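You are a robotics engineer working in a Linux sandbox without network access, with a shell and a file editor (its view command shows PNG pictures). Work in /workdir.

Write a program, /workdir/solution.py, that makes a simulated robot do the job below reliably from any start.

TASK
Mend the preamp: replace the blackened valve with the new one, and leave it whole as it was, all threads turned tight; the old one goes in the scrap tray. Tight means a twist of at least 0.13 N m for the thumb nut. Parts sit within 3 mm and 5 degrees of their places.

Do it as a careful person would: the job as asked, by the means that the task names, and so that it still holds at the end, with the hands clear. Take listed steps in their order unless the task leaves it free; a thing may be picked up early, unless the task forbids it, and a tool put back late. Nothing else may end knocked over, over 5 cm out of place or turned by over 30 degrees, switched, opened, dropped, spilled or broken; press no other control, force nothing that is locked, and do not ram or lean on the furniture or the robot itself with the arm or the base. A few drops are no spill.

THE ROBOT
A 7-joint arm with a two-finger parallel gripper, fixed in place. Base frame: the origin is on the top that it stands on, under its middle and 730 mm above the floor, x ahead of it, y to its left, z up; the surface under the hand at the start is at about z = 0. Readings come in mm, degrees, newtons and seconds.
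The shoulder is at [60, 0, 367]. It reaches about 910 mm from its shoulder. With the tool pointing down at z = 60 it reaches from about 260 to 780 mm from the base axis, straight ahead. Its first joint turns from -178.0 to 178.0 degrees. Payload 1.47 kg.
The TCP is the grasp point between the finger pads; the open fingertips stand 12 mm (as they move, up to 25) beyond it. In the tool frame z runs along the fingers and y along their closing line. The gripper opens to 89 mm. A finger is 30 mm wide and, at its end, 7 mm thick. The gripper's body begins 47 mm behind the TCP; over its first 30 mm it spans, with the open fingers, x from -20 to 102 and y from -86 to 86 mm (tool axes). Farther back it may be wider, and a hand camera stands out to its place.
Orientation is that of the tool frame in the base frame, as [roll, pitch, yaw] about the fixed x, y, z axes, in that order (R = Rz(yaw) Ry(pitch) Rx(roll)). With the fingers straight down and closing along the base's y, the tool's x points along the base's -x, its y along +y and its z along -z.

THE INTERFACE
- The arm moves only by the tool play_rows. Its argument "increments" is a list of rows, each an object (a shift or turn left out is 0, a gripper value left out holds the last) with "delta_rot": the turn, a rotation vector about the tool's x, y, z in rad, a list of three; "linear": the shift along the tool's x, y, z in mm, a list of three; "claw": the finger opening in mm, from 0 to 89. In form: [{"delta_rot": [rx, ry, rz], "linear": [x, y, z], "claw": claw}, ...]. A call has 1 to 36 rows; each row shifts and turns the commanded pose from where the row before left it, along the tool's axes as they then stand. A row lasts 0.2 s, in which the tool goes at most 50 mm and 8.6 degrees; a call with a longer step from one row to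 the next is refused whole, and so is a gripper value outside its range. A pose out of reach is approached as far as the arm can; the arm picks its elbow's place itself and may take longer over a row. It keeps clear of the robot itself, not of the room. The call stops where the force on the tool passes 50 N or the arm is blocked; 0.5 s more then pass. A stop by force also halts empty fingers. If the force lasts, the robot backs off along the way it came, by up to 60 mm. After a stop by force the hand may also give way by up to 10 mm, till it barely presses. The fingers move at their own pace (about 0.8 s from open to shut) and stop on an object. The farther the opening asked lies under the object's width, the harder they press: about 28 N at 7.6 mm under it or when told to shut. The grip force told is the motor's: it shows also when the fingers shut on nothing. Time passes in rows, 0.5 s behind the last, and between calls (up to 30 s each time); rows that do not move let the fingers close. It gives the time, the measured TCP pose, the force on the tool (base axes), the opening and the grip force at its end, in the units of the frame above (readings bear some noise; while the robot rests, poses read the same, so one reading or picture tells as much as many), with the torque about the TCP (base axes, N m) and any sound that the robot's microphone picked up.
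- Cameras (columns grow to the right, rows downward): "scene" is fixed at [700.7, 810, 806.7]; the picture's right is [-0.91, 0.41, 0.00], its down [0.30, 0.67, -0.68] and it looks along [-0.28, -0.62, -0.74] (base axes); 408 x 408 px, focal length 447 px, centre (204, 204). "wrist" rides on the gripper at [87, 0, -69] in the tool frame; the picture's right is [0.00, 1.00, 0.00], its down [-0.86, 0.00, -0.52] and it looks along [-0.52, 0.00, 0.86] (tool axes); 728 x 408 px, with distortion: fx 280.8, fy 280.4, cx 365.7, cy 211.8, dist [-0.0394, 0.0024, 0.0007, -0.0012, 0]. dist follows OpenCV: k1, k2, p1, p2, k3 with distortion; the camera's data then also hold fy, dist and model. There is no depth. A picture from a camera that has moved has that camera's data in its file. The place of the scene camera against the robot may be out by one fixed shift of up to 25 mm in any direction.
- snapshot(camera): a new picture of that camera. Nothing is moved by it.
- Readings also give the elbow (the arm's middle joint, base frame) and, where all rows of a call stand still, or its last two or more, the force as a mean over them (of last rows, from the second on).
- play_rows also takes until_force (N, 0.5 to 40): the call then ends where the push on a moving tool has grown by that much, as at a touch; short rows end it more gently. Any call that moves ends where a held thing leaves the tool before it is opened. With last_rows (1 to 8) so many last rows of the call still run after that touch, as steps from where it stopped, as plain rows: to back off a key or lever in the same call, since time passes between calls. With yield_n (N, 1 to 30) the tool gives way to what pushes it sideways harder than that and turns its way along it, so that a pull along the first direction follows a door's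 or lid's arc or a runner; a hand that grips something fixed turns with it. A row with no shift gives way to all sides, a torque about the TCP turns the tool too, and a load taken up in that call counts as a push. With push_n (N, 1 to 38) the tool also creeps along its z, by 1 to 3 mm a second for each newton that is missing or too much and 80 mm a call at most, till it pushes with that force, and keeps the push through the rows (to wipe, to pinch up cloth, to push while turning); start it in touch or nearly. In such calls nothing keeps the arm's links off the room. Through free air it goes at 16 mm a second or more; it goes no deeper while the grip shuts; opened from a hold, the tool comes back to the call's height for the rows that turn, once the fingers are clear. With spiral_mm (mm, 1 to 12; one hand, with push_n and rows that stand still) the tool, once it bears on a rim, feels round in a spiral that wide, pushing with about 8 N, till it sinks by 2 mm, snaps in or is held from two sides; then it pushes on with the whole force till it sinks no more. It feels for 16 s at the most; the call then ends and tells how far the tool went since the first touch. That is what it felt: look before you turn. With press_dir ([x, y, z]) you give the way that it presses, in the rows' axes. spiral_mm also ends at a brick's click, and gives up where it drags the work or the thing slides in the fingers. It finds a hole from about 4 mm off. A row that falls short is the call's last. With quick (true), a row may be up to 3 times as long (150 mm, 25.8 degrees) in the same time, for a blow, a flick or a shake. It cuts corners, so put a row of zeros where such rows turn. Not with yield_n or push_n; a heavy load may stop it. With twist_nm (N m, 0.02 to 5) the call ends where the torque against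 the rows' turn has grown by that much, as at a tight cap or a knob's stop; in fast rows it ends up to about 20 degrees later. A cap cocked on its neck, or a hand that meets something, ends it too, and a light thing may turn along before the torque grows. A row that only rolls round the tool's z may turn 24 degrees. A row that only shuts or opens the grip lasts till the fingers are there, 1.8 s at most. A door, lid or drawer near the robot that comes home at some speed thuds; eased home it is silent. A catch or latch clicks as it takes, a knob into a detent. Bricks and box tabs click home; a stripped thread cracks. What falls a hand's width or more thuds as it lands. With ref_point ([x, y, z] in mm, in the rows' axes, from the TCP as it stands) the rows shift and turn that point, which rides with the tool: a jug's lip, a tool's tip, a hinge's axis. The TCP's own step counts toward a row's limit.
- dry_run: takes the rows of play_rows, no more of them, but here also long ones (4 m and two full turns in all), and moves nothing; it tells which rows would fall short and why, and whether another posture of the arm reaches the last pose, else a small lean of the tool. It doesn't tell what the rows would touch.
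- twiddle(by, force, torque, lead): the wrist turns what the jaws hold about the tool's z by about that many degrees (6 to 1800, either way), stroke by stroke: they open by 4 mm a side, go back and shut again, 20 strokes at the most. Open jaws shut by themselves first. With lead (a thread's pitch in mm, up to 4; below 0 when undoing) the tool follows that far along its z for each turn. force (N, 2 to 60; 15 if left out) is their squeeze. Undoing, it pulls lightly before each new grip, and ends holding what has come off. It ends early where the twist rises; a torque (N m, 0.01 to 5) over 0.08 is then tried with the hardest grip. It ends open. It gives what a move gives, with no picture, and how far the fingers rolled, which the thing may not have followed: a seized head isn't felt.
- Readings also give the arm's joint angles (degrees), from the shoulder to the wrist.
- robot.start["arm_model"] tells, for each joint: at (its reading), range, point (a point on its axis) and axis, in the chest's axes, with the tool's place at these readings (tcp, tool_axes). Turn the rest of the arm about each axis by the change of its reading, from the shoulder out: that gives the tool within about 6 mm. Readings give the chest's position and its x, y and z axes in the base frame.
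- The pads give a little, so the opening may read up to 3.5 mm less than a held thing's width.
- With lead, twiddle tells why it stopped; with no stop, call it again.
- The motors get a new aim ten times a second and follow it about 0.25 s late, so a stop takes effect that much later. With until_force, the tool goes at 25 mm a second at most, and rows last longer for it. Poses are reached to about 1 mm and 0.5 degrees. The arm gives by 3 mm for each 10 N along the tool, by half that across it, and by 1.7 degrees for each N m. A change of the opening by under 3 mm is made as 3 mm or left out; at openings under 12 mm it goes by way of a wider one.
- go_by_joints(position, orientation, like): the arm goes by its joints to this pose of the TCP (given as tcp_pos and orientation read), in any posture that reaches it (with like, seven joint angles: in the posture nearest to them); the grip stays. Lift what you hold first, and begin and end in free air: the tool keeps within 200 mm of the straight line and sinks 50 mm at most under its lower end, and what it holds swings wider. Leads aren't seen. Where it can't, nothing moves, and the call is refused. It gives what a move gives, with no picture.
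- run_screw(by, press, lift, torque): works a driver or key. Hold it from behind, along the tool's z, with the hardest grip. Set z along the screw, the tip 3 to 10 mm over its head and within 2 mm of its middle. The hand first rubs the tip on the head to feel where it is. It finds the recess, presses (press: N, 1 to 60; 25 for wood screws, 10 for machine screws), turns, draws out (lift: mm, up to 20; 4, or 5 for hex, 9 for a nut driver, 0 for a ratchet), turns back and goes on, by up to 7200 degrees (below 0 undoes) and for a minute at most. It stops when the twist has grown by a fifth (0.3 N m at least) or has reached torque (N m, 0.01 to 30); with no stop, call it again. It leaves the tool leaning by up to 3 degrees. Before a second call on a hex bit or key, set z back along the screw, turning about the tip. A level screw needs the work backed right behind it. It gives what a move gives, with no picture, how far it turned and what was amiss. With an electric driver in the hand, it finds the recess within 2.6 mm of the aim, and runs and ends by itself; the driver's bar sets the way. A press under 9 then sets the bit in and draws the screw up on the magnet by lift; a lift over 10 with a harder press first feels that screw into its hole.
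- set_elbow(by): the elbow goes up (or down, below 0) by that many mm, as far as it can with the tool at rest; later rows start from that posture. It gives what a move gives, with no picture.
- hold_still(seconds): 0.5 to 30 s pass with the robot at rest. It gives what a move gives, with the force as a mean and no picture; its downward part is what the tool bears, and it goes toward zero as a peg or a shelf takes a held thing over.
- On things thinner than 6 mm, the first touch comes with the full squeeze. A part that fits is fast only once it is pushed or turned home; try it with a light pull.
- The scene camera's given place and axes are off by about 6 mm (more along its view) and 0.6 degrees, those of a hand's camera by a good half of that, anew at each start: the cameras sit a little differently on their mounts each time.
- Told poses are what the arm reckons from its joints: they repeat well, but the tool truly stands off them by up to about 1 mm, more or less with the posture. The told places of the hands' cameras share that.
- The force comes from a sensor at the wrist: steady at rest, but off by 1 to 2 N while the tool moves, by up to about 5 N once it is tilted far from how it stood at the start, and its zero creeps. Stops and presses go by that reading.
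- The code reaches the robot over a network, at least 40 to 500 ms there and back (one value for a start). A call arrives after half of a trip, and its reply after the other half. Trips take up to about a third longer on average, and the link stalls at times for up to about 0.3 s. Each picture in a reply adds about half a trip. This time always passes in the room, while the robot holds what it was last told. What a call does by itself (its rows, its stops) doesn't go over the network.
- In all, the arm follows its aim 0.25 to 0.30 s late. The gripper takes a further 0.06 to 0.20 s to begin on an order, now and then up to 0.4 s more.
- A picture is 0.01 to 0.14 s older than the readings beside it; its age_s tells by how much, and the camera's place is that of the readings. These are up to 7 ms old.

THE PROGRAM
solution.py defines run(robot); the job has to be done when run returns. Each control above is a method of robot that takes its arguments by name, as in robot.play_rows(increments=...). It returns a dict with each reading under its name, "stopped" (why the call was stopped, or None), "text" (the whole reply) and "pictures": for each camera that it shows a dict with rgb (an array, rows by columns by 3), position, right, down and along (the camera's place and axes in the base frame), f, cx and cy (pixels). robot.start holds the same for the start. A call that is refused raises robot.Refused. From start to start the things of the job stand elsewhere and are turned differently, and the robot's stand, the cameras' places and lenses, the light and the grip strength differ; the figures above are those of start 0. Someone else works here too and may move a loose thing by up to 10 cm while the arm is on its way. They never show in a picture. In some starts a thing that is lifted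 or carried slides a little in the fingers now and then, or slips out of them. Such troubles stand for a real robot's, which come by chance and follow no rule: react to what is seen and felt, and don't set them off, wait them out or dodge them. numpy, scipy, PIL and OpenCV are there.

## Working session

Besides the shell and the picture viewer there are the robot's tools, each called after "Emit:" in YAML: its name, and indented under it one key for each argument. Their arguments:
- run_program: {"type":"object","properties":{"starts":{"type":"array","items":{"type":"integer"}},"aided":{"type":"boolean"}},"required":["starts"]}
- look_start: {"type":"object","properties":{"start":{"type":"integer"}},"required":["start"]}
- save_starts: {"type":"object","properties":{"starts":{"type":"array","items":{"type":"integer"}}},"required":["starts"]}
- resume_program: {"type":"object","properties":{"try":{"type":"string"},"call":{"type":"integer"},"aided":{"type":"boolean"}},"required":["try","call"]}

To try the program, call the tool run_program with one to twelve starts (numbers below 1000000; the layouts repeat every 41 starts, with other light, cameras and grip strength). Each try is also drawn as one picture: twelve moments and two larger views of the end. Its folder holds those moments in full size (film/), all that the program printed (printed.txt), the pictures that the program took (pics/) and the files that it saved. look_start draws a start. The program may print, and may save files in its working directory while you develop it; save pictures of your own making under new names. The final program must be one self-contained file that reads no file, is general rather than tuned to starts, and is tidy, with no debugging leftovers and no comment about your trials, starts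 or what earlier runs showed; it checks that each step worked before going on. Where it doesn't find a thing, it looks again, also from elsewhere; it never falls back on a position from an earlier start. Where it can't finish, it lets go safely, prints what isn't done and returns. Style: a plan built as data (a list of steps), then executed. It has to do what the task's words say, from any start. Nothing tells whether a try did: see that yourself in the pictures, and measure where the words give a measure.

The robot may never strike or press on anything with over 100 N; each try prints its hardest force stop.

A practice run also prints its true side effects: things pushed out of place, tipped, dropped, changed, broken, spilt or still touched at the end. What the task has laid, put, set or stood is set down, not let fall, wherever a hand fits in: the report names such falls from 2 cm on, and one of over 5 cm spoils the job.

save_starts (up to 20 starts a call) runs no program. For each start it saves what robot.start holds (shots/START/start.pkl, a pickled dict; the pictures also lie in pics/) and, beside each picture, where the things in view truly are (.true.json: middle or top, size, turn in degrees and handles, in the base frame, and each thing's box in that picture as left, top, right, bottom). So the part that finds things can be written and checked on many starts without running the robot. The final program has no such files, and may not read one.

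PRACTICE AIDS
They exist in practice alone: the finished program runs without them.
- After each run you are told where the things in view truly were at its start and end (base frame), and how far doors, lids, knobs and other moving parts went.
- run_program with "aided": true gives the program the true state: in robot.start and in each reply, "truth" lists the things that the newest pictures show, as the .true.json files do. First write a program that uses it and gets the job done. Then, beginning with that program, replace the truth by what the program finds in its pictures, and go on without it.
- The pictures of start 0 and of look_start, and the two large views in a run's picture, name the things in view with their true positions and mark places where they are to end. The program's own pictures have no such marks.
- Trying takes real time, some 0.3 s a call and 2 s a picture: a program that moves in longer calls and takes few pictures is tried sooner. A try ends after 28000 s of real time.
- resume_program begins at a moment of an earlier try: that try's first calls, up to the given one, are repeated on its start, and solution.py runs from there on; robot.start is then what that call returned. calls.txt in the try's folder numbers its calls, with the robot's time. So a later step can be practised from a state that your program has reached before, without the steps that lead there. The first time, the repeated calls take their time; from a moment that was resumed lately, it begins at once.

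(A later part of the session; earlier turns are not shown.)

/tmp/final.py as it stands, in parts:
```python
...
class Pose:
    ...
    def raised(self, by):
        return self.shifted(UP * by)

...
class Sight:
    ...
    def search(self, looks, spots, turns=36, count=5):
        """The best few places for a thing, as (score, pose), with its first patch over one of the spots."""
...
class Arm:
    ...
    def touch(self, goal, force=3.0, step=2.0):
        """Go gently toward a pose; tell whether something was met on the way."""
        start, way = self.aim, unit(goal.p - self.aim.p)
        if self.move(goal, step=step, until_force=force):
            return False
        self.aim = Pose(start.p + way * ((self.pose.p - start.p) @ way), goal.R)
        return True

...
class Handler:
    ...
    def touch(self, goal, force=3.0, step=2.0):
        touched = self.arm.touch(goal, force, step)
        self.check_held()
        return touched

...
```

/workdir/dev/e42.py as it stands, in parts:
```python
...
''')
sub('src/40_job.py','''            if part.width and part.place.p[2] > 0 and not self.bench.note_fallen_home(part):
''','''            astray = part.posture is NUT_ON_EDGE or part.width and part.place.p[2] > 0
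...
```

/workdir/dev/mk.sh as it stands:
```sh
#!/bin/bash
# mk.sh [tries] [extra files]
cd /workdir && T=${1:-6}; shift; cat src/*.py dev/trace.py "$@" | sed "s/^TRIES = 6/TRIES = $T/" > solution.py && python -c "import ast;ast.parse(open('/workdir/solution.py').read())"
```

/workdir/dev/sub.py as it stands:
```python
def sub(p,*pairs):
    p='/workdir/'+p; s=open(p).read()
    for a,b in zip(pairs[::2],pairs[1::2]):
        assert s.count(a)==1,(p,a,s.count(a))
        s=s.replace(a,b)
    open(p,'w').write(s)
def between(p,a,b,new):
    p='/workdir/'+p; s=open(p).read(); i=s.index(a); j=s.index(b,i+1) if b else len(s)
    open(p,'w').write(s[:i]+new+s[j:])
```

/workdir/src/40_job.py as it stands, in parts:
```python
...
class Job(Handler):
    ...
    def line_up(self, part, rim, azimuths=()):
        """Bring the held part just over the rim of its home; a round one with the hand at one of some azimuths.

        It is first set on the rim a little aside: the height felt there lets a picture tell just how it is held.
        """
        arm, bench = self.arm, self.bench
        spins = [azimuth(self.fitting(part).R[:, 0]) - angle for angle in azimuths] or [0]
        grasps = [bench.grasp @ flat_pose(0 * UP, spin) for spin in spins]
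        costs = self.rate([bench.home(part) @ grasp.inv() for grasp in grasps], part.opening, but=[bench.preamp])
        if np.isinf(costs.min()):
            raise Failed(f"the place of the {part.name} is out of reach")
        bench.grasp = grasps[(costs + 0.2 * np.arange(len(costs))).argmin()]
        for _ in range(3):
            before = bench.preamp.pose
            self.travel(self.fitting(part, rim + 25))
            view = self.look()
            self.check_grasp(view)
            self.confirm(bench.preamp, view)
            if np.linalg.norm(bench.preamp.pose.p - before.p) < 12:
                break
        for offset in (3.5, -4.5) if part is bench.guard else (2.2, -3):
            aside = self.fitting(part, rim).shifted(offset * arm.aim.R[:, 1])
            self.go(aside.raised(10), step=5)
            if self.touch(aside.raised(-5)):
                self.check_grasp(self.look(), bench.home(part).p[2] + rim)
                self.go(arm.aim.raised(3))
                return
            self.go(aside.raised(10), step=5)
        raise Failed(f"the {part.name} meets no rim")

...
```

```bash
cd /workdir && cat src/*.py > /tmp/final.py && python3 - <<'E'
import ast,re,collections
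src=open('/tmp/final.py').read(); t=ast.parse(src)
defs=[]
for n in ast.walk(t):
    if isinstance(n,(ast.FunctionDef,ast.ClassDef)): defs.append(n.name)
    if isinstance(n,ast.Assign):
        for x in n.targets:
            for y in ast.walk(x):
                if isinstance(y,ast.Name): defs.append(y.id)
                if isinstance(y,ast.Attribute): defs.append(y.attr)
    if isinstance(n,ast.AnnAssign): defs.append(n.target.id)
    if isinstance(n,(ast.Import,ast.ImportFrom)): defs+= [a.asname or a.name for a in n.names]
loads=collections.Counter()
for n in ast.walk(t):
    if isinstance(n,ast.Name) and isinstance(n.ctx,ast.Load): loads[n.id]+=1
    if isinstance(n,ast.Attribute) and isinstance(n.ctx,ast.Load): loads[n.attr]+=1
print('never read:',sorted({d for d in defs if not loads[d]}))
for f in ast.walk(t):
    if isinstance(f,ast.FunctionDef):
        st={n.id for n in ast.walk(f) if isinstance(n,ast.Name) and isinstance(n.ctx,ast.Store)}|{a.arg for a in f.args.args}
        ld={n.id for n in ast.walk(f) if isinstance(n,ast.Name) and isinstance(n.ctx,ast.Load)}
        u=st-ld-{'_','self'}
        if u: print(f.name,u)
print(re.findall(r'.*\b(?:open\(|pickle|truth|trial|earlier|debug).*',src))
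E
sed -n 1,293p src/10_fit.py
```

```text
never read: ['_', '__call__', '__init__', '__matmul__', 'run']
add {'mine'}
[]
# -------------------------------------------------------------------- models

def finger_tip(gap):
    """How far the fingertips stand beyond the TCP; they swing on 55 mm links."""
    return float(np.sqrt(55.0 ** 2 - (gap / 2 - 9) ** 2) - 30.0)


class Model:
    """A rigid thing: the edges that show in a picture, and the solids that hide them."""

    def __init__(self):
        self.points, self.tangents = np.zeros((0, 3)), np.zeros((0, 3))
        self.sides, self.boxes, self.drums = [], [], []

    def line(self, a, b, pitch=4.0):
        a, b = vec(*a), vec(*b)
        count = max(int(np.linalg.norm(b - a) / pitch), 1)
        along = (np.arange(count)[:, None] + 1) / (count + 1)
        self.points = np.vstack([self.points, a + along * (b - a)])
        self.tangents = np.vstack([self.tangents, np.tile(unit(b - a), (count, 1))])
        return self

    def loop(self, corners, pitch=4.0):
        for a, b in zip(corners, corners[1:] + corners[:1]):
            self.line(a, b, pitch)
        return self

    def oblong(self, x0, x1, y0, y1, z, pitch=4.0):
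        return self.loop([(x0, y0, z), (x1, y0, z), (x1, y1, z), (x0, y1, z)], pitch)

    def ring(self, x, y, z, radius, count=24):
        angle = (np.arange(count) + 0.5) * 2 * np.pi / count
        cos, sin, zero = np.cos(angle), np.sin(angle), np.zeros(count)
        self.points = np.vstack([self.points, np.c_[cos, sin, zero] * radius + (x, y, z)])
        self.tangents = np.vstack([self.tangents, np.c_[-sin, cos, zero]])
        return self

    def box(self, x0, x1, y0, y1, z0, z1):
        self.boxes.append((vec(x0, y0, z0), vec(x1, y1, z1)))
        return self

    def drum(self, x, y, z0, z1, radius):
        self.drums.append((x, y, z0, z1, radius))
        return self

    def outline(self, x, y, z0, z1, radius, count):
        """The two sides of an upright cylinder, wherever it is seen from."""
        self.sides.append((x, y, z0, z1, radius, count))
        return self

    def add(self, other, shift):
        """Take in another model, shifted."""
        x, y, z = shift
        self.points = np.vstack([self.points, other.points + shift])
        self.tangents = np.vstack([self.tangents, other.tangents])
        self.boxes += [(low + shift, high + shift) for low, high in other.boxes]
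        for mine, theirs in ((self.drums, other.drums), (self.sides, other.sides)):
            mine += [(a + x, b + y, z0 + z, z1 + z, *rest) for a, b, z0, z1, *rest in theirs]
        return self

    def edges(self, eye):
        """The edge points and their tangents as seen from a place in the model's frame."""
        points, tangents = [self.points], [self.tangents]
        for x, y, z0, z1, radius, count in self.sides:
            to_eye = eye[:2] - (x, y)
            distance = np.linalg.norm(to_eye)
            if distance < 1.5 * radius:
                continue
            heights = np.linspace(z0, z1, count + 2)[1:-1]
            for sign in (-1, 1):
                angle = np.arctan2(to_eye[1], to_eye[0]) + sign * np.arccos(radius / distance)
                foot = vec(x + radius * np.cos(angle), y + radius * np.sin(angle), 0)
                points.append(foot + heights[:, None] * UP)
                tangents.append(np.tile(UP, (count, 1)))
        return np.vstack(points), np.vstack(tangents)

    def hides(self, eye, points, grow=-0.3):
        """Which of the points lie behind the model's solids, all in the model's frame."""
        ray = points - eye
        ray[np.abs(ray) < 1e-9] = 1e-9
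        end = 1 - 0.5 / np.linalg.norm(ray, axis=1)
        hidden = np.zeros(len(points), bool)
        for low, high in self.boxes:
            a, b = (low - grow - eye) / ray, (high + grow - eye) / ray
            enter, leave = np.minimum(a, b).max(1), np.maximum(a, b).min(1)
            hidden |= np.maximum(enter, 0) < np.minimum(leave, end)
        flat = (ray[:, :2] ** 2).sum(1)
        for x, y, z0, z1, radius in self.drums:
            off = eye[:2] - (x, y)
            middle = -(ray[:, :2] @ off) / flat
            half = np.sqrt(np.maximum(middle ** 2 - (off @ off - (radius + grow) ** 2) / flat, 0))
            a, b = (z0 - grow - eye[2]) / ray[:, 2], (z1 + grow - eye[2]) / ray[:, 2]
            enter = np.maximum(middle - half, np.minimum(a, b))
            leave = np.minimum(middle + half, np.maximum(a, b))
            hidden |= np.maximum(enter, 0) < np.minimum(leave, end)
        return hidden

    def distance(self, points):
        """How far each point, in the model's frame, lies from the nearest solid."""
        gaps = [np.linalg.norm(np.maximum(np.maximum(low - points, points - high), 0), axis=-1)
                for low, high in self.boxes]
        for x, y, z0, z1, radius in self.drums:
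            across = np.hypot(points[..., 0] - x, points[..., 1] - y) - radius
            along = np.maximum(z0 - points[..., 2], points[..., 2] - z1)
            gaps.append(np.hypot(np.maximum(across, 0), np.maximum(along, 0)))
        return np.min(gaps, 0)

    def skin(self, pitch):
        """Points over the solids, to feel for obstacles with."""
        def spread(low, high):
            return np.linspace(low, high, int(np.ceil((high - low) / pitch)) + 1)

        points = []
        for low, high in self.boxes:
            lattice = np.array(list(product(*map(spread, low, high))))
            points.append(lattice[((lattice == low) | (lattice == high)).any(1)])
        for x, y, z0, z1, radius in self.drums:
            points += [circle(radius, z, max(int(2 * np.pi * radius / pitch), 8)) + (x, y, 0) for z in spread(z0, z1)]
        return np.vstack(points)

    @cached_property
    def rims(self):
        """Points along the upper edges of the solids."""
        outline = Model()
        for low, high in self.boxes:
            outline.oblong(low[0], high[0], low[1], high[1], high[2], 10)
        for x, y, _, z, radius in self.drums:
            outline.ring(x, y, z, radius, 8)
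        return outline.points

    @cached_property
    def middle(self):
        skin = self.skin(20)
        return (skin.min(0) + skin.max(0)) / 2


def hand_model(gap):
    """The fingers and the gripper's body as they stand in the hand camera's way, in the tool frame."""
    tip, half = finger_tip(gap), gap / 2
    model = Model().box(-38, 38, -55, 55, -160, -68)
    for inner, outer, width, z0, z1 in ((0, 7, 15, tip - 20, tip), (0, 15, 15, tip - 46, tip - 19),
                                        (4, 38, 18, tip - 72, tip - 46), (10, 70, 18, -100, tip - 62)):
        model.box(-width, width, half + inner, half + outer, z0, z1)
        model.box(-width, width, -half - outer, -half - inner, z0, z1)
    return model


def hand_bulk(gap):
    """The room that the fingers take up, and that of the gripper with its camera and the wrist."""
    tip, half = finger_tip(gap), gap / 2
    fingers = Model()
    body = (Model().box(-38, 38, -62, 62, -160, -68).box(78, 132, -20, 20, -110, -62)
            .box(38, 110, -20, 20, -160, -100).box(-60, -33, -25, 25, -135, -98).drum(0, 0, -320, -160, 60)
            .box(-22, 22, -half - 52, half + 52, -85, tip - 46))
    for side in (-1, 1):
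        fingers.box(-15, 15, *sorted(side * (half + vec(0, 7))), tip - 20, tip)
        fingers.box(-15, 15, *sorted(side * (half + vec(0, 15))), tip - 46, tip - 19)
    return fingers, body


def hand_skin(gap):
    fingers, body = hand_bulk(gap)
    return np.vstack([fingers.skin(15), body.skin(32)])


# ------------------------------------------------------------------ pictures

class View:
    """A picture, with its camera's place and its blinds: the models and poses of what is in its way."""

    def __init__(self, picture, mount=None):
        self.rgb = np.asarray(picture["rgb"], np.float32)
        self.told = Pose(np.array(picture["position"], float),
                         np.column_stack([picture[k] for k in ("right", "down", "along")]))
        self.focal = vec(picture["f"], picture.get("fy", picture["f"]))
        self.centre = vec(picture["cx"], picture["cy"])
        self.dist = np.array(picture.get("dist", np.zeros(5)), float)
        self.mount = np.zeros(6) if mount is None else mount
        self.tool, self.blinds = None, []
        self.tone = np.sqrt(cv2.GaussianBlur(self.rgb, (0, 0), 0.6) + 10)

    @property
    def camera(self):
        return self.told.nudged(self.mount)

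    def pixels(self, seen):
        """Where points that are given in the camera's frame show."""
        k1, k2, p1, p2, k3 = self.dist
        xy = np.clip(seen[..., :2] / np.maximum(seen[..., 2:], 1e-3), -2, 2)
        x, y = xy[..., 0], xy[..., 1]
        r2 = x * x + y * y
        gain = 1 + r2 * (k1 + r2 * (k2 + r2 * k3))
        return np.stack([x * gain + 2 * p1 * x * y + p2 * (r2 + 2 * x * x),
                         y * gain + p1 * (r2 + 2 * y * y) + 2 * p2 * x * y], -1) * self.focal + self.centre

    def project(self, points):
        return self.pixels(self.camera.local(points))

    def rays(self, pixels):
        """The directions, in the base frame, in which these pixels look."""
        target = np.asarray(pixels, float)
        xy = (target - self.centre) / self.focal
        for _ in range(8):
            seen = np.concatenate([xy, np.ones_like(xy[..., :1])], -1)
            xy = xy + (target - self.pixels(seen)) / self.focal
        return unit(np.concatenate([xy, np.ones_like(xy[..., :1])], -1)) @ self.camera.R.T

    def at_height(self, pixels, z):
        rays, eye = self.rays(pixels), self.camera.p
        return eye + rays * ((z - eye[2]) / np.minimum(rays[..., 2:], -1e-3))

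    def shows(self, points, margin=3, grow=1.5, owner=None):
        """Which points lie in the picture and clear of the blinds, other than the model that owns them."""
        camera = self.camera
        seen = camera.local(points)
        uv = self.pixels(seen)
        rows, columns = self.rgb.shape[:2]
        inside = (seen[:, 2] > 10) & np.all((uv > margin) & (uv < vec(columns, rows) - 1 - margin), 1)
        for model, pose in self.blinds:
            if model is not owner:
                inside &= ~model.hides(pose.local(camera.p), pose.local(points), grow)
        return inside

    def sample(self, image, uv):
        """The image's values at these pixels, interpolated."""
        flat = uv.reshape(-1, 2).astype(np.float32)
        padded = np.resize(flat, (len(flat) // 1024 + 1, 1024, 2))
        values = cv2.remap(image, padded, None, cv2.INTER_LINEAR, borderMode=cv2.BORDER_REPLICATE)
        return values.reshape(-1, *image.shape[2:])[:len(flat)].reshape(uv.shape[:-1] + image.shape[2:])

    def colours(self, points):
        return self.sample(self.rgb, self.project(points))

    @cached_property
    def hues(self):
        """For each pixel: the logarithms of red over green, of blue over green and of green."""
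        red, green, blue = np.log(cv2.GaussianBlur(self.rgb, (0, 0), 0.9) + 6).transpose(2, 0, 1)
        return np.dstack([red - green, blue - green, green])

    @cached_property
    def clear(self):
        """For each pixel: 1 where it shows the room, 0 on the blinds and on the picture's border."""
        rows, columns = self.rgb.shape[:2]
        pixels = np.dstack(np.meshgrid(np.arange(1.5, columns, 4), np.arange(1.5, rows, 4)))
        shown = self.shows(self.camera.p + 400 * self.rays(pixels).reshape(-1, 3), grow=3.0)
        return cv2.resize(shown.reshape(pixels.shape[:2]).astype(np.float32), (columns, rows))


# ----------------------------------------------------------------- edge fits

def find_edges(view, uv, normals, span):
    """The offset along each normal to the likeliest edge within a span, and its strength."""
    steps = np.arange(-span - 1.5, span + 1.6, 0.5)
    tangents = normals[:, ::-1] * (1, -1)
    lines = uv[:, None] + steps[:, None] * normals[:, None]
    profile = sum(view.sample(view.tone, lines + side * tangents[:, None]) for side in (-0.8, 0, 0.8)) / 3
    slope = np.linalg.norm(profile[:, 2:] - profile[:, :-2], axis=2)
    before, middle, after = slope[:, :-2], slope[:, 1:-1], slope[:, 2:]
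    offsets = steps[2:-2]
    score = np.where((middle >= before) & (middle > after), np.sqrt(middle), 0)
    score = score * np.exp(-0.5 * (offsets / (0.8 * span)) ** 2)
    at = np.arange(len(uv)), score.argmax(1)
    bend = np.minimum(before[at] - 2 * middle[at] + after[at], -1e-6)
    offset = offsets[at[1]] + np.clip(0.25 * (before[at] - after[at]) / bend, -0.25, 0.25)
    return offset, np.where(score[at] > 0, middle[at], 0)


def edge_rows(view, model, pose, span):
    """A model's visible edge points: their offsets in pixels, weights and derivatives.

    The derivatives are by the model's pose and by the camera's mount, each in its own axes.
    """
    camera = view.camera
    eye = pose.local(camera.p)
    points, tangents = model.edges(eye)
    world = pose(points)
    keep = view.shows(world, margin=span + 2, owner=model) & ~model.hides(eye, points)
    points, tangents, seen = points[keep], tangents[keep], camera.local(world[keep])
    if not len(points):
        return np.zeros(0), np.zeros(0), np.zeros((0, 12))
    to_camera = camera.R.T @ pose.R
    uv = view.pixels(seen)
    slopes = np.stack([view.pixels(seen + 0.01 * axis) - uv for axis in np.eye(3)], -1) / 0.01
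    along = unit(np.einsum("nij,nj->ni", slopes, tangents @ to_camera.T))
    normals = along[:, ::-1] * (1, -1)
    offset, strength = find_edges(view, uv, normals, span)
    by_camera = np.einsum("ni,nij->nj", normals, slopes)
    by_model = by_camera @ to_camera
    rows = np.hstack([by_model, np.cross(points, by_model), -by_camera, -np.cross(seen, by_camera)])
    return offset, np.clip((strength - 0.15) / 0.6, 0, 1), rows


FREE = 1e4
```

```bash
cd /workdir && awk '/== screw on the left/{f=1} f' runs/047_start116/trace.txt | sed "s/{'until_force': \([0-9.]*\)}/uf\1/; s/STOP stopped in row/STOP/; s/: the force on the tool changed.*//" | cut -c1-150 | sed -n 10,100p
```

```text
   best(11) 58 match 0.85 moved [ 0.6   2.67 -0.07] [ 0. -0.  0.]
   seen left thumb nut True [594.49 394.81  -0.07] 120.20 
#348 704.20 come_down<close_on<pick_up  [594.8, 394.5, 60.3] az 0.40 q7 36 F [0.2, 1.0, -0.3] Mz -0.01 gap 34.90  
#349 706.90 touch<touch<come_down uf6 [594.5, 394.8, 27.0] az 0.40 q7 36 F [0.2, 0.7, -0.1] Mz -0.02 gap 34.90  
#350 708.50 grip<shut_on<close_on  [594.7, 394.9, 27.4] az 0.40 q7 36 F [0.4, 0.7, -0.4] Mz -0.01 gap 19.90  
   hold [-0.21 -0.   27.47] [-180.     0.  -119.8]
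#351 710.10 pick_up<fetch<fit_nut  [594.4, 394.8, 37.7] az 0.40 q7 36 F [0.0, 0.9, -0.8] Mz -0.01 gap 19.90  
#352 712.00 pick_up<fetch<fit_nut  [594.5, 394.4, 71.3] az 0.40 q7 36 F [-0.2, 0.7, -0.6] Mz -0.02 gap 19.90  
#353 714.40 travel<line_up<fit_nut  [594.2, 394.3, 179.7] az 0.40 q7 36 F [0.3, 0.9, -0.7] Mz -0.01 gap 19.90  
#354 716.60 swing<travel<line_up  [457.0, 484.6, 179.5] az -37.60 q7 88 F [-0.2, 0.8, -1.1] Mz -0.01 gap 19.90  
#355 718.10 touch<touch<travel uf10 [456.7, 484.0, 167.0] az -37.60 q7 88 F [0.3, 1.2, -0.5] Mz -0.01 gap 19.90  
#357 look
   fit 58 match 0.95 moved [-0.86  0.33 -0.63] [0.01 0.02 0.  ]
   grasp [-1.09  0.27 28.11] [-179.99   -0.02   90.  ] vs home
   best(1) 398 match 0.78 moved [-0.22 -0.49  0.07] [ 0.18 -0.39  0.25]
   seen preamp True [406.03 419.5    0.07] -127.54 
#358 721.90 line_up<fit_nut  [456.0, 483.1, 152.0] az -37.60 q7 88 F [-0.3, 0.8, -0.4] Mz -0.01 gap 19.90  
#359 724.70 touch<touch<line_up uf3.0 [456.3, 484.7, 137.4] az -37.50 q7 88 F [0.9, 3.2, -0.2] Mz 0.00 gap 19.90 STOP 8
#361 look
   fit 58 match 0.41 moved [-0.18  0.04 -0.  ] [-0.  0.  0.]
   best(4) 58 match 0.59 moved [ 0.87 -0.68 -0.  ] [ 0.   -0.02 -0.  ]
   grasp [ 4.02  0.26 22.89] [-179.99    0.     90.  ] vs home [0.56 4.48 9.6 ]
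#362 727.90 line_up<fit_nut  [456.2, 483.9, 140.6] az -37.50 q7 88 F [1.4, 4.3, -1.8] Mz -0.02 gap 19.90  
#363 729.00 settle<sink<fit_nut  [455.7, 485.1, 140.1] az -37.80 q7 89 F [2.0, -1.3, -0.8] Mz -0.02 gap 19.90  
#364 730.20 settle<sink<fit_nut  [455.8, 485.4, 140.0] az -37.90 q7 89 F [3.7, -3.1, -0.5] Mz -0.03 gap 19.90  
#365 731.30 settle<sink<fit_nut  [455.8, 485.5, 140.0] az -38.00 q7 89 F [4.5, -4.3, -0.3] Mz -0.02 gap 19.90  
#366 733.00 touch<touch<sink uf4 [455.6, 485.4, 137.8] az -38.00 q7 89 F [0.3, 0.5, -0.7] Mz -0.02 gap 19.50 STOP 3
#368 look
   fit 58 match 0.62 moved [-0.58  0.41 -0.01] [ 0.01 -0.01  0.  ]
   best(4) 58 match 0.42 moved [ 3.58 -2.97  0.06] [0.   0.01 0.  ]
   grasp [ 3.3   0.28 23.84] [-179.98    0.01   90.  ] vs home [0.33 3.1  9.59]
#369 736.30 sink<fit_nut  [455.6, 485.3, 141.9] az -38.00 q7 89 F [-0.1, 0.9, -0.8] Mz -0.02 gap 19.50  
#370 737.40 settle<sink<fit_nut  [455.8, 484.5, 142.8] az -38.00 q7 89 F [0.3, 1.5, -0.7] Mz -0.02 gap 19.50  
#371 738.60 settle<sink<fit_nut  [455.8, 486.2, 141.8] az -38.00 q7 89 F [1.0, -0.4, 0.1] Mz -0.01 gap 19.50  
#372 739.70 settle<sink<fit_nut  [455.4, 486.4, 142.0] az -38.00 q7 89 F [1.4, -1.6, 1.6] Mz -0.01 gap 19.50  
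#373 741.20 touch<touch<sink uf4 [453.0, 488.6, 142.2] az -37.90 q7 89 F [-0.8, 1.2, 0.6] Mz -0.01 gap 19.50 STOP 3
#374 752.30 press<sink<fit_nut {'push_n': 8, 'spiral_mm': 3} [456.2, 484.9, 137.1] az -38.70 q7 90 F [0.0, 2.1, 0.5] Mz -0.01 gap 19.50 STOP 5: it san
#376 look
   best(1) 398 match 0.81 moved [0.03 0.12 0.27] [ 0.29 -0.32  0.06]
   seen preamp True [406.06 419.62   0.27] -127.49 
#377 755.50 sink<fit_nut  [456.5, 485.2, 141.2] az -38.70 q7 89 F [-0.4, 0.5, 0.6] Mz -0.01 gap 19.50  
#378 756.70 settle<sink<fit_nut  [453.7, 488.2, 141.7] az -37.60 q7 89 F [0.0, 0.9, 0.2] Mz -0.01 gap 19.50  
#379 758.20 touch<touch<sink uf4 [453.9, 487.7, 141.7] az -37.70 q7 89 F [0.2, 0.8, 0.1] Mz -0.02 gap 19.50 STOP 3
#380 770.10 press<sink<fit_nut {'push_n': 8, 'spiral_mm': 3} [456.0, 485.1, 136.4] az -38.80 q7 89 F [-0.1, 0.5, 1.0] Mz -0.03 gap 19.50 STOP 5: it sa
#382 look
   best(1) 398 match 0.85 moved [-0.11 -0.06  0.11] [ 0.33 -0.33  0.21]
   seen preamp True [405.95 419.56   0.11] -127.27 
#383 773.50 sink<fit_nut  [455.8, 484.7, 141.2] az -38.80 q7 89 F [0.3, 0.9, -1.0] Mz -0.01 gap 19.50  
#384 774.70 settle<sink<fit_nut  [453.5, 488.3, 141.4] az -37.00 q7 88 F [-0.1, 1.5, -0.4] Mz -0.02 gap 19.50  
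#385 776.30 touch<touch<sink uf4 [453.8, 488.4, 141.2] az -37.10 q7 88 F [-0.1, 1.0, -0.2] Mz -0.01 gap 19.50 STOP 3
#386 785.90 press<sink<fit_nut {'push_n': 8, 'spiral_mm': 3} [454.7, 485.4, 136.0] az -37.60 q7 88 F [-0.3, 1.0, -0.2] Mz -0.04 gap 19.10 STOP 5: it s
#388 look
   best(1) 398 match 0.83 moved [-0.58 -0.    0.09] [ 0.26 -0.33  0.26]
   seen preamp True [405.36 419.56   0.09] -127.02 
#389 789.90 sink<fit_nut  [454.5, 485.3, 142.3] az -37.50 q7 88 F [-0.3, 1.1, -0.6] Mz -0.02 gap 19.10  
#390 791.80 settle<sink<fit_nut  [452.3, 489.3, 142.2] az -37.00 q7 88 F [-0.1, 1.1, -0.6] Mz -0.01 gap 19.10  
#391 793.00 settle<sink<fit_nut  [452.4, 487.8, 141.0] az -37.00 q7 88 F [-0.5, 1.1, -0.4] Mz -0.02 gap 19.10  
#392 794.20 settle<sink<fit_nut  [452.3, 489.0, 142.1] az -37.00 q7 88 F [-0.3, 1.2, -0.6] Mz -0.01 gap 19.10  
#393 795.80 touch<touch<sink uf4 [452.7, 489.4, 141.0] az -37.00 q7 88 F [-0.2, 0.9, 0.1] Mz -0.02 gap 19.10 STOP 4
#394 806.50 press<sink<fit_nut {'push_n': 8, 'spiral_mm': 3} [454.5, 485.3, 135.6] az -37.20 q7 88 F [0.4, 0.9, 0.2] Mz -0.05 gap 19.10 STOP 5: it san
#396 look
   best(1) 398 match 0.80 moved [-0.18 -0.02  0.16] [ 0.32 -0.3   0.02]
   seen preamp True [405.18 419.54   0.16] -126.99 
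#397 810.40 sink<fit_nut  [455.0, 485.9, 141.8] az -37.20 q7 88 F [0.4, 1.0, -0.6] Mz 0.00 gap 19.10  
#398 812.40 settle<sink<fit_nut  [451.8, 488.9, 141.8] az -37.20 q7 88 F [0.2, 0.8, -0.5] Mz -0.02 gap 19.10  
#399 813.90 touch<touch<sink uf4 [451.8, 489.2, 140.2] az -37.20 q7 88 F [-0.2, 0.7, 0.6] Mz -0.01 gap 19.10 STOP 3
#400 824.60 press<sink<fit_nut {'push_n': 8, 'spiral_mm': 3} [453.5, 485.9, 135.3] az -38.10 q7 89 F [-0.1, 1.1, 0.4] Mz -0.02 gap 19.10 STOP 5: it sa
#402 look
   best(1) 398 match 0.84 moved [-0.6  -0.06  0.41] [ 0.33 -0.33  0.28]
   seen preamp True [404.58 419.48   0.41] -126.71 
#403 828.10 sink<fit_nut  [453.3, 485.5, 140.5] az -38.10 q7 89 F [-0.3, 1.1, -1.3] Mz -0.01 gap 19.10  
#404 829.20 settle<sink<fit_nut  [450.4, 488.0, 141.6] az -36.90 q7 88 F [0.0, 1.3, -0.8] Mz -0.01 gap 19.10  
#405 830.80 touch<touch<sink uf4 [450.7, 488.2, 139.8] az -36.90 q7 88 F [-0.2, 0.7, 0.2] Mz -0.01 gap 19.10 STOP 4
#406 840.40 press<sink<fit_nut {'push_n': 8, 'spiral_mm': 3} [452.6, 485.9, 135.1] az -36.90 q7 88 F [0.1, 0.8, 0.1] Mz -0.02 gap 19.10 STOP 5: it san
#407 841.60 release<let_go<fit_nut  [452.6, 486.0, 135.1] az -37.00 q7 88 F [0.1, 1.0, -0.3] Mz -0.04 gap 19.10  
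#408 842.90 grip<release<let_go  [452.6, 486.0, 135.1] az -37.00 q7 88 F [0.3, 1.0, -0.6] Mz -0.02 gap 35.30  
#409 844.70 release<let_go<fit_nut  [452.4, 485.4, 179.9] az -37.00 q7 88 F [-0.4, 0.9, 0.1] Mz -0.01 gap 35.30  
#410 847.70 swing<travel<approach  [453.4, 486.0, 182.6] az 51.20 q7 1 F [-0.1, 1.0, 0.0] Mz -0.02 gap 35.30  
#412 look
   best(1) 456 match 0.78 moved [-0.54 -0.07 -0.46] [ 0.07 -0.23  0.16]
   seen preamp True [404.05 419.41  -0.46] -126.56 
#413 850.90 come_down<straddle<screw_down  [452.6, 485.8, 170.0] az 51.10 q7 1 F [0.3, 0.7, -0.1] Mz -0.01 gap 35.30  
#414 853.60 touch<touch<come_down uf6 [453.1, 485.6, 136.7] az 51.10 q7 0 F [0.1, 1.1, -0.2] Mz -0.01 gap 35.30  
#415 856.00 roll<roll_to<screw_down  [452.6, 486.1, 136.8] az -158.70 q7 -134 F [-0.3, 0.5, -0.4] Mz -0.01 gap 35.30  
#416 857.20 settle<roll_to<screw_down  [452.8, 485.7, 136.5] az -159.00 q7 -134 F [-0.2, 1.3, -0.2] Mz -0.02 gap 35.30  
#417 858.80 grip<shut_on<screw_down  [452.9, 485.4, 136.5] az -159.00 q7 -134 F [0.2, -0.2, -0.1] Mz -0.01 gap 19.90  
#418 859.90 screw_down<fit_nut  [452.9, 485.4, 136.5] az -159.00 q7 -134 F [-0.2, -0.7, 1.8] Mz -0.02 gap 19.90  
#419 863.50 roll<screw_down<fit_nut {'twist_nm': 0.1} [453.4, 485.1, 135.8] az -99.30 q7 136 F [-0.4, -1.7, 3.1] Mz 0.00 gap 19.90  
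#420 865.50 grip<screw_down<fit_nut  [453.4, 485.1, 135.7] az -99.50 q7 136 F [0.3, 0.6, -0.1] Mz -0.01 gap 34.90  
#421 869.00 roll<roll_to<screw_down  [453.3, 485.5, 134.5] az -158.70 q7 -134 F [-0.1, 0.8, -0.7] Mz -0.02 gap 34.90  
#422 870.20 settle<roll_to<screw_down  [452.9, 485.4, 136.2] az -159.00 q7 -134 F [0.2, 0.7, -0.7] Mz -0.02 gap 34.90  
```

```bash
cd /workdir/dev && cat > t7.py <<'E'
import glob,re,numpy as np
rows=[]
for f in sorted(glob.glob('/workdir/runs/04[1457]_start*/trace.txt')):
    prev=None; step=''
    L=open(f).read().split('\n')
    for i,l in enumerate(L):
        if l.startswith('=='): step=l[3:]
        m=re.match(r'#\d+ \S+ (\S+) .*?\[([-\d., ]+)\] az.*F \[([-\d., ]+)\]',l)
        if not m: continue
        p=np.array(eval(m[2])); F=np.array(eval(m[3]))
        if m[1]=='touch<touch<line_up':
            d=F-prev[1]; mt=[x for x in L[i+1:i+5] if 'match' in x]
            kind='nut' if 'nut' in step else 'guard' if 'guard' in step else 'valve'
            rows.append((kind,f[14:26],p[2]-(prev[0][2]-10),np.hypot(*d[:2]),d[2],'STOP' in l,float(re.search(r'match (\S+)',mt[0])[1]) if mt else 0))
        prev=(p,F)
for k in ('nut','guard','valve'):
    R=[r for r in rows if r[0]==k]; a=np.array([r[2:5]+r[6:] for r in R]); print(k,len(R)); print(np.percentile(a,[0,2,10,50,90,98,100],axis=0).round(1).T)
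    for r in R:
        if abs(r[2])>2 or r[3]>r[4] or r[6]<0.6: print('  ',r[1],np.round(r[2:5],1),r[5:])
E
python3 t7.py
```

```text
nut 91
[[-4.6 -2.7 -1.9 -1.   0.   0.6  0.7]
 [ 0.   0.1  0.1  0.4  0.6  0.9  2.7]
 [ 0.   0.2  0.4  0.6  1.   1.3  1.4]
 [ 0.   0.3  0.8  1.   1.   1.   1. ]]
   041_start30/ [-0.2  0.6  0.4] (True, 1.0)
   041_start32/ [-1.   0.6  0.5] (True, 0.85)
   041_start33/ [-0.2  0.9  0.7] (True, 0.97)
   041_start34/ [-0.5  0.9  0. ] (True, 0.94)
   041_start35/ [0.5 0.8 0.5] (True, 0.94)
   041_start37/ [-2.3  0.4  0.6] (True, 0.88)
   041_start39/ [-2.3  0.4  0.5] (True, 0.97)
   041_start40/ [-1.8  0.7  0.2] (True, 0.91)
   044_start46/ [-1.4  0.3  0.2] (True, 0.97)
   044_start65/ [-1.4  0.4  0.6] (True, 0)
   044_start71/ [-1.1  0.1  1.1] (True, 0)
   045_start104 [-4.4  0.5  0.7] (True, 0.32)
   045_start104 [-1.5  0.5  0.5] (True, 0.89)
   045_start122 [-2.1  0.4  0.6] (True, 1.0)
   047_start107 [-1.9  0.6  0.6] (True, 1.0)
   047_start108 [-0.6  0.3  0.3] (True, 0.94)
   047_start108 [-2.2  0.3  0.4] (True, 0.94)
   047_start116 [-4.6  2.7  0.2] (True, 0.41)
   047_start118 [-0.4  0.5  0.1] (True, 0.94)
   047_start121 [-2.1  0.1  0.9] (True, 0.97)
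   047_start123 [-0.8  0.8  0.6] (True, 1.0)
guard 46
[[-0.8 -0.7 -0.4  0.1  0.6  0.9  1. ]
 [ 0.   0.1  0.1  0.3  0.6  0.9  0.9]
 [-0.2 -0.1  0.4  0.8  1.8  2.1  2.3]
 [ 0.7  0.8  0.9  0.9  1.   1.   1. ]]
   041_start30/ [ 0.6  0.3 -0.1] (True, 0.95)
   041_start31/ [0.  0.9 0.7] (True, 0.98)
   041_start33/ [-0.2  0.4  0.2] (True, 0.97)
   044_start67/ [-0.4  0.6  0.4] (True, 0.93)
   044_start81/ [0.  0.3 0.3] (True, 0.93)
   047_start116 [ 0.4  0.4 -0.2] (True, 0.91)
   047_start118 [0.1 0.4 0.4] (True, 0.96)
   047_start121 [0.2 0.5 0.5] (True, 0.91)
   047_start163 [-0.3  0.3  0.3] (True, 0.93)
valve 51
[[-2.9 -1.7 -1.2  0.7  1.8  2.2  2.4]
 [ 0.   0.   0.1  0.3  0.5  0.5  0.7]
 [ 0.   0.2  0.4  0.8  1.1  1.2  1.3]
 [ 0.5  0.6  0.6  0.8  0.9  0.9  0.9]]
   041_start30/ [2.1 0.3 0.9] (True, 0.85)
   041_start30/ [2.2 0.2 1. ] (True, 0.62)
   041_start32/ [2.4 0.  0.7] (True, 0.76)
   041_start33/ [1.9 0.2 0.4] (True, 0.56)
   041_start38/ [-2.9  0.5  0.9] (True, 0.48)
   041_start40/ [-1.3  0.1  0.2] (True, 0.57)
   044_start69/ [0.7 0.1 0. ] (True, 0.9)
   047_start116 [1.3 0.5 0.3] (True, 0.74)
   047_start120 [2.1 0.3 0.8] (True, 0.85)
   047_start124 [-0.6  0.3  0.4] (True, 0.59)
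```

```bash
cd /workdir && python3 - <<'E'
import sys; sys.path.insert(0,'dev')
from sub import sub
sub('src/40_job.py',
'''            if self.touch(aside.raised(-5)):
''','''            if self.touch(aside.raised(-5)) and arm.pose.p[2] > aside.p[2] - 3.4:
''')
E
dev/mk.sh 6
```

```text
(no output)
```

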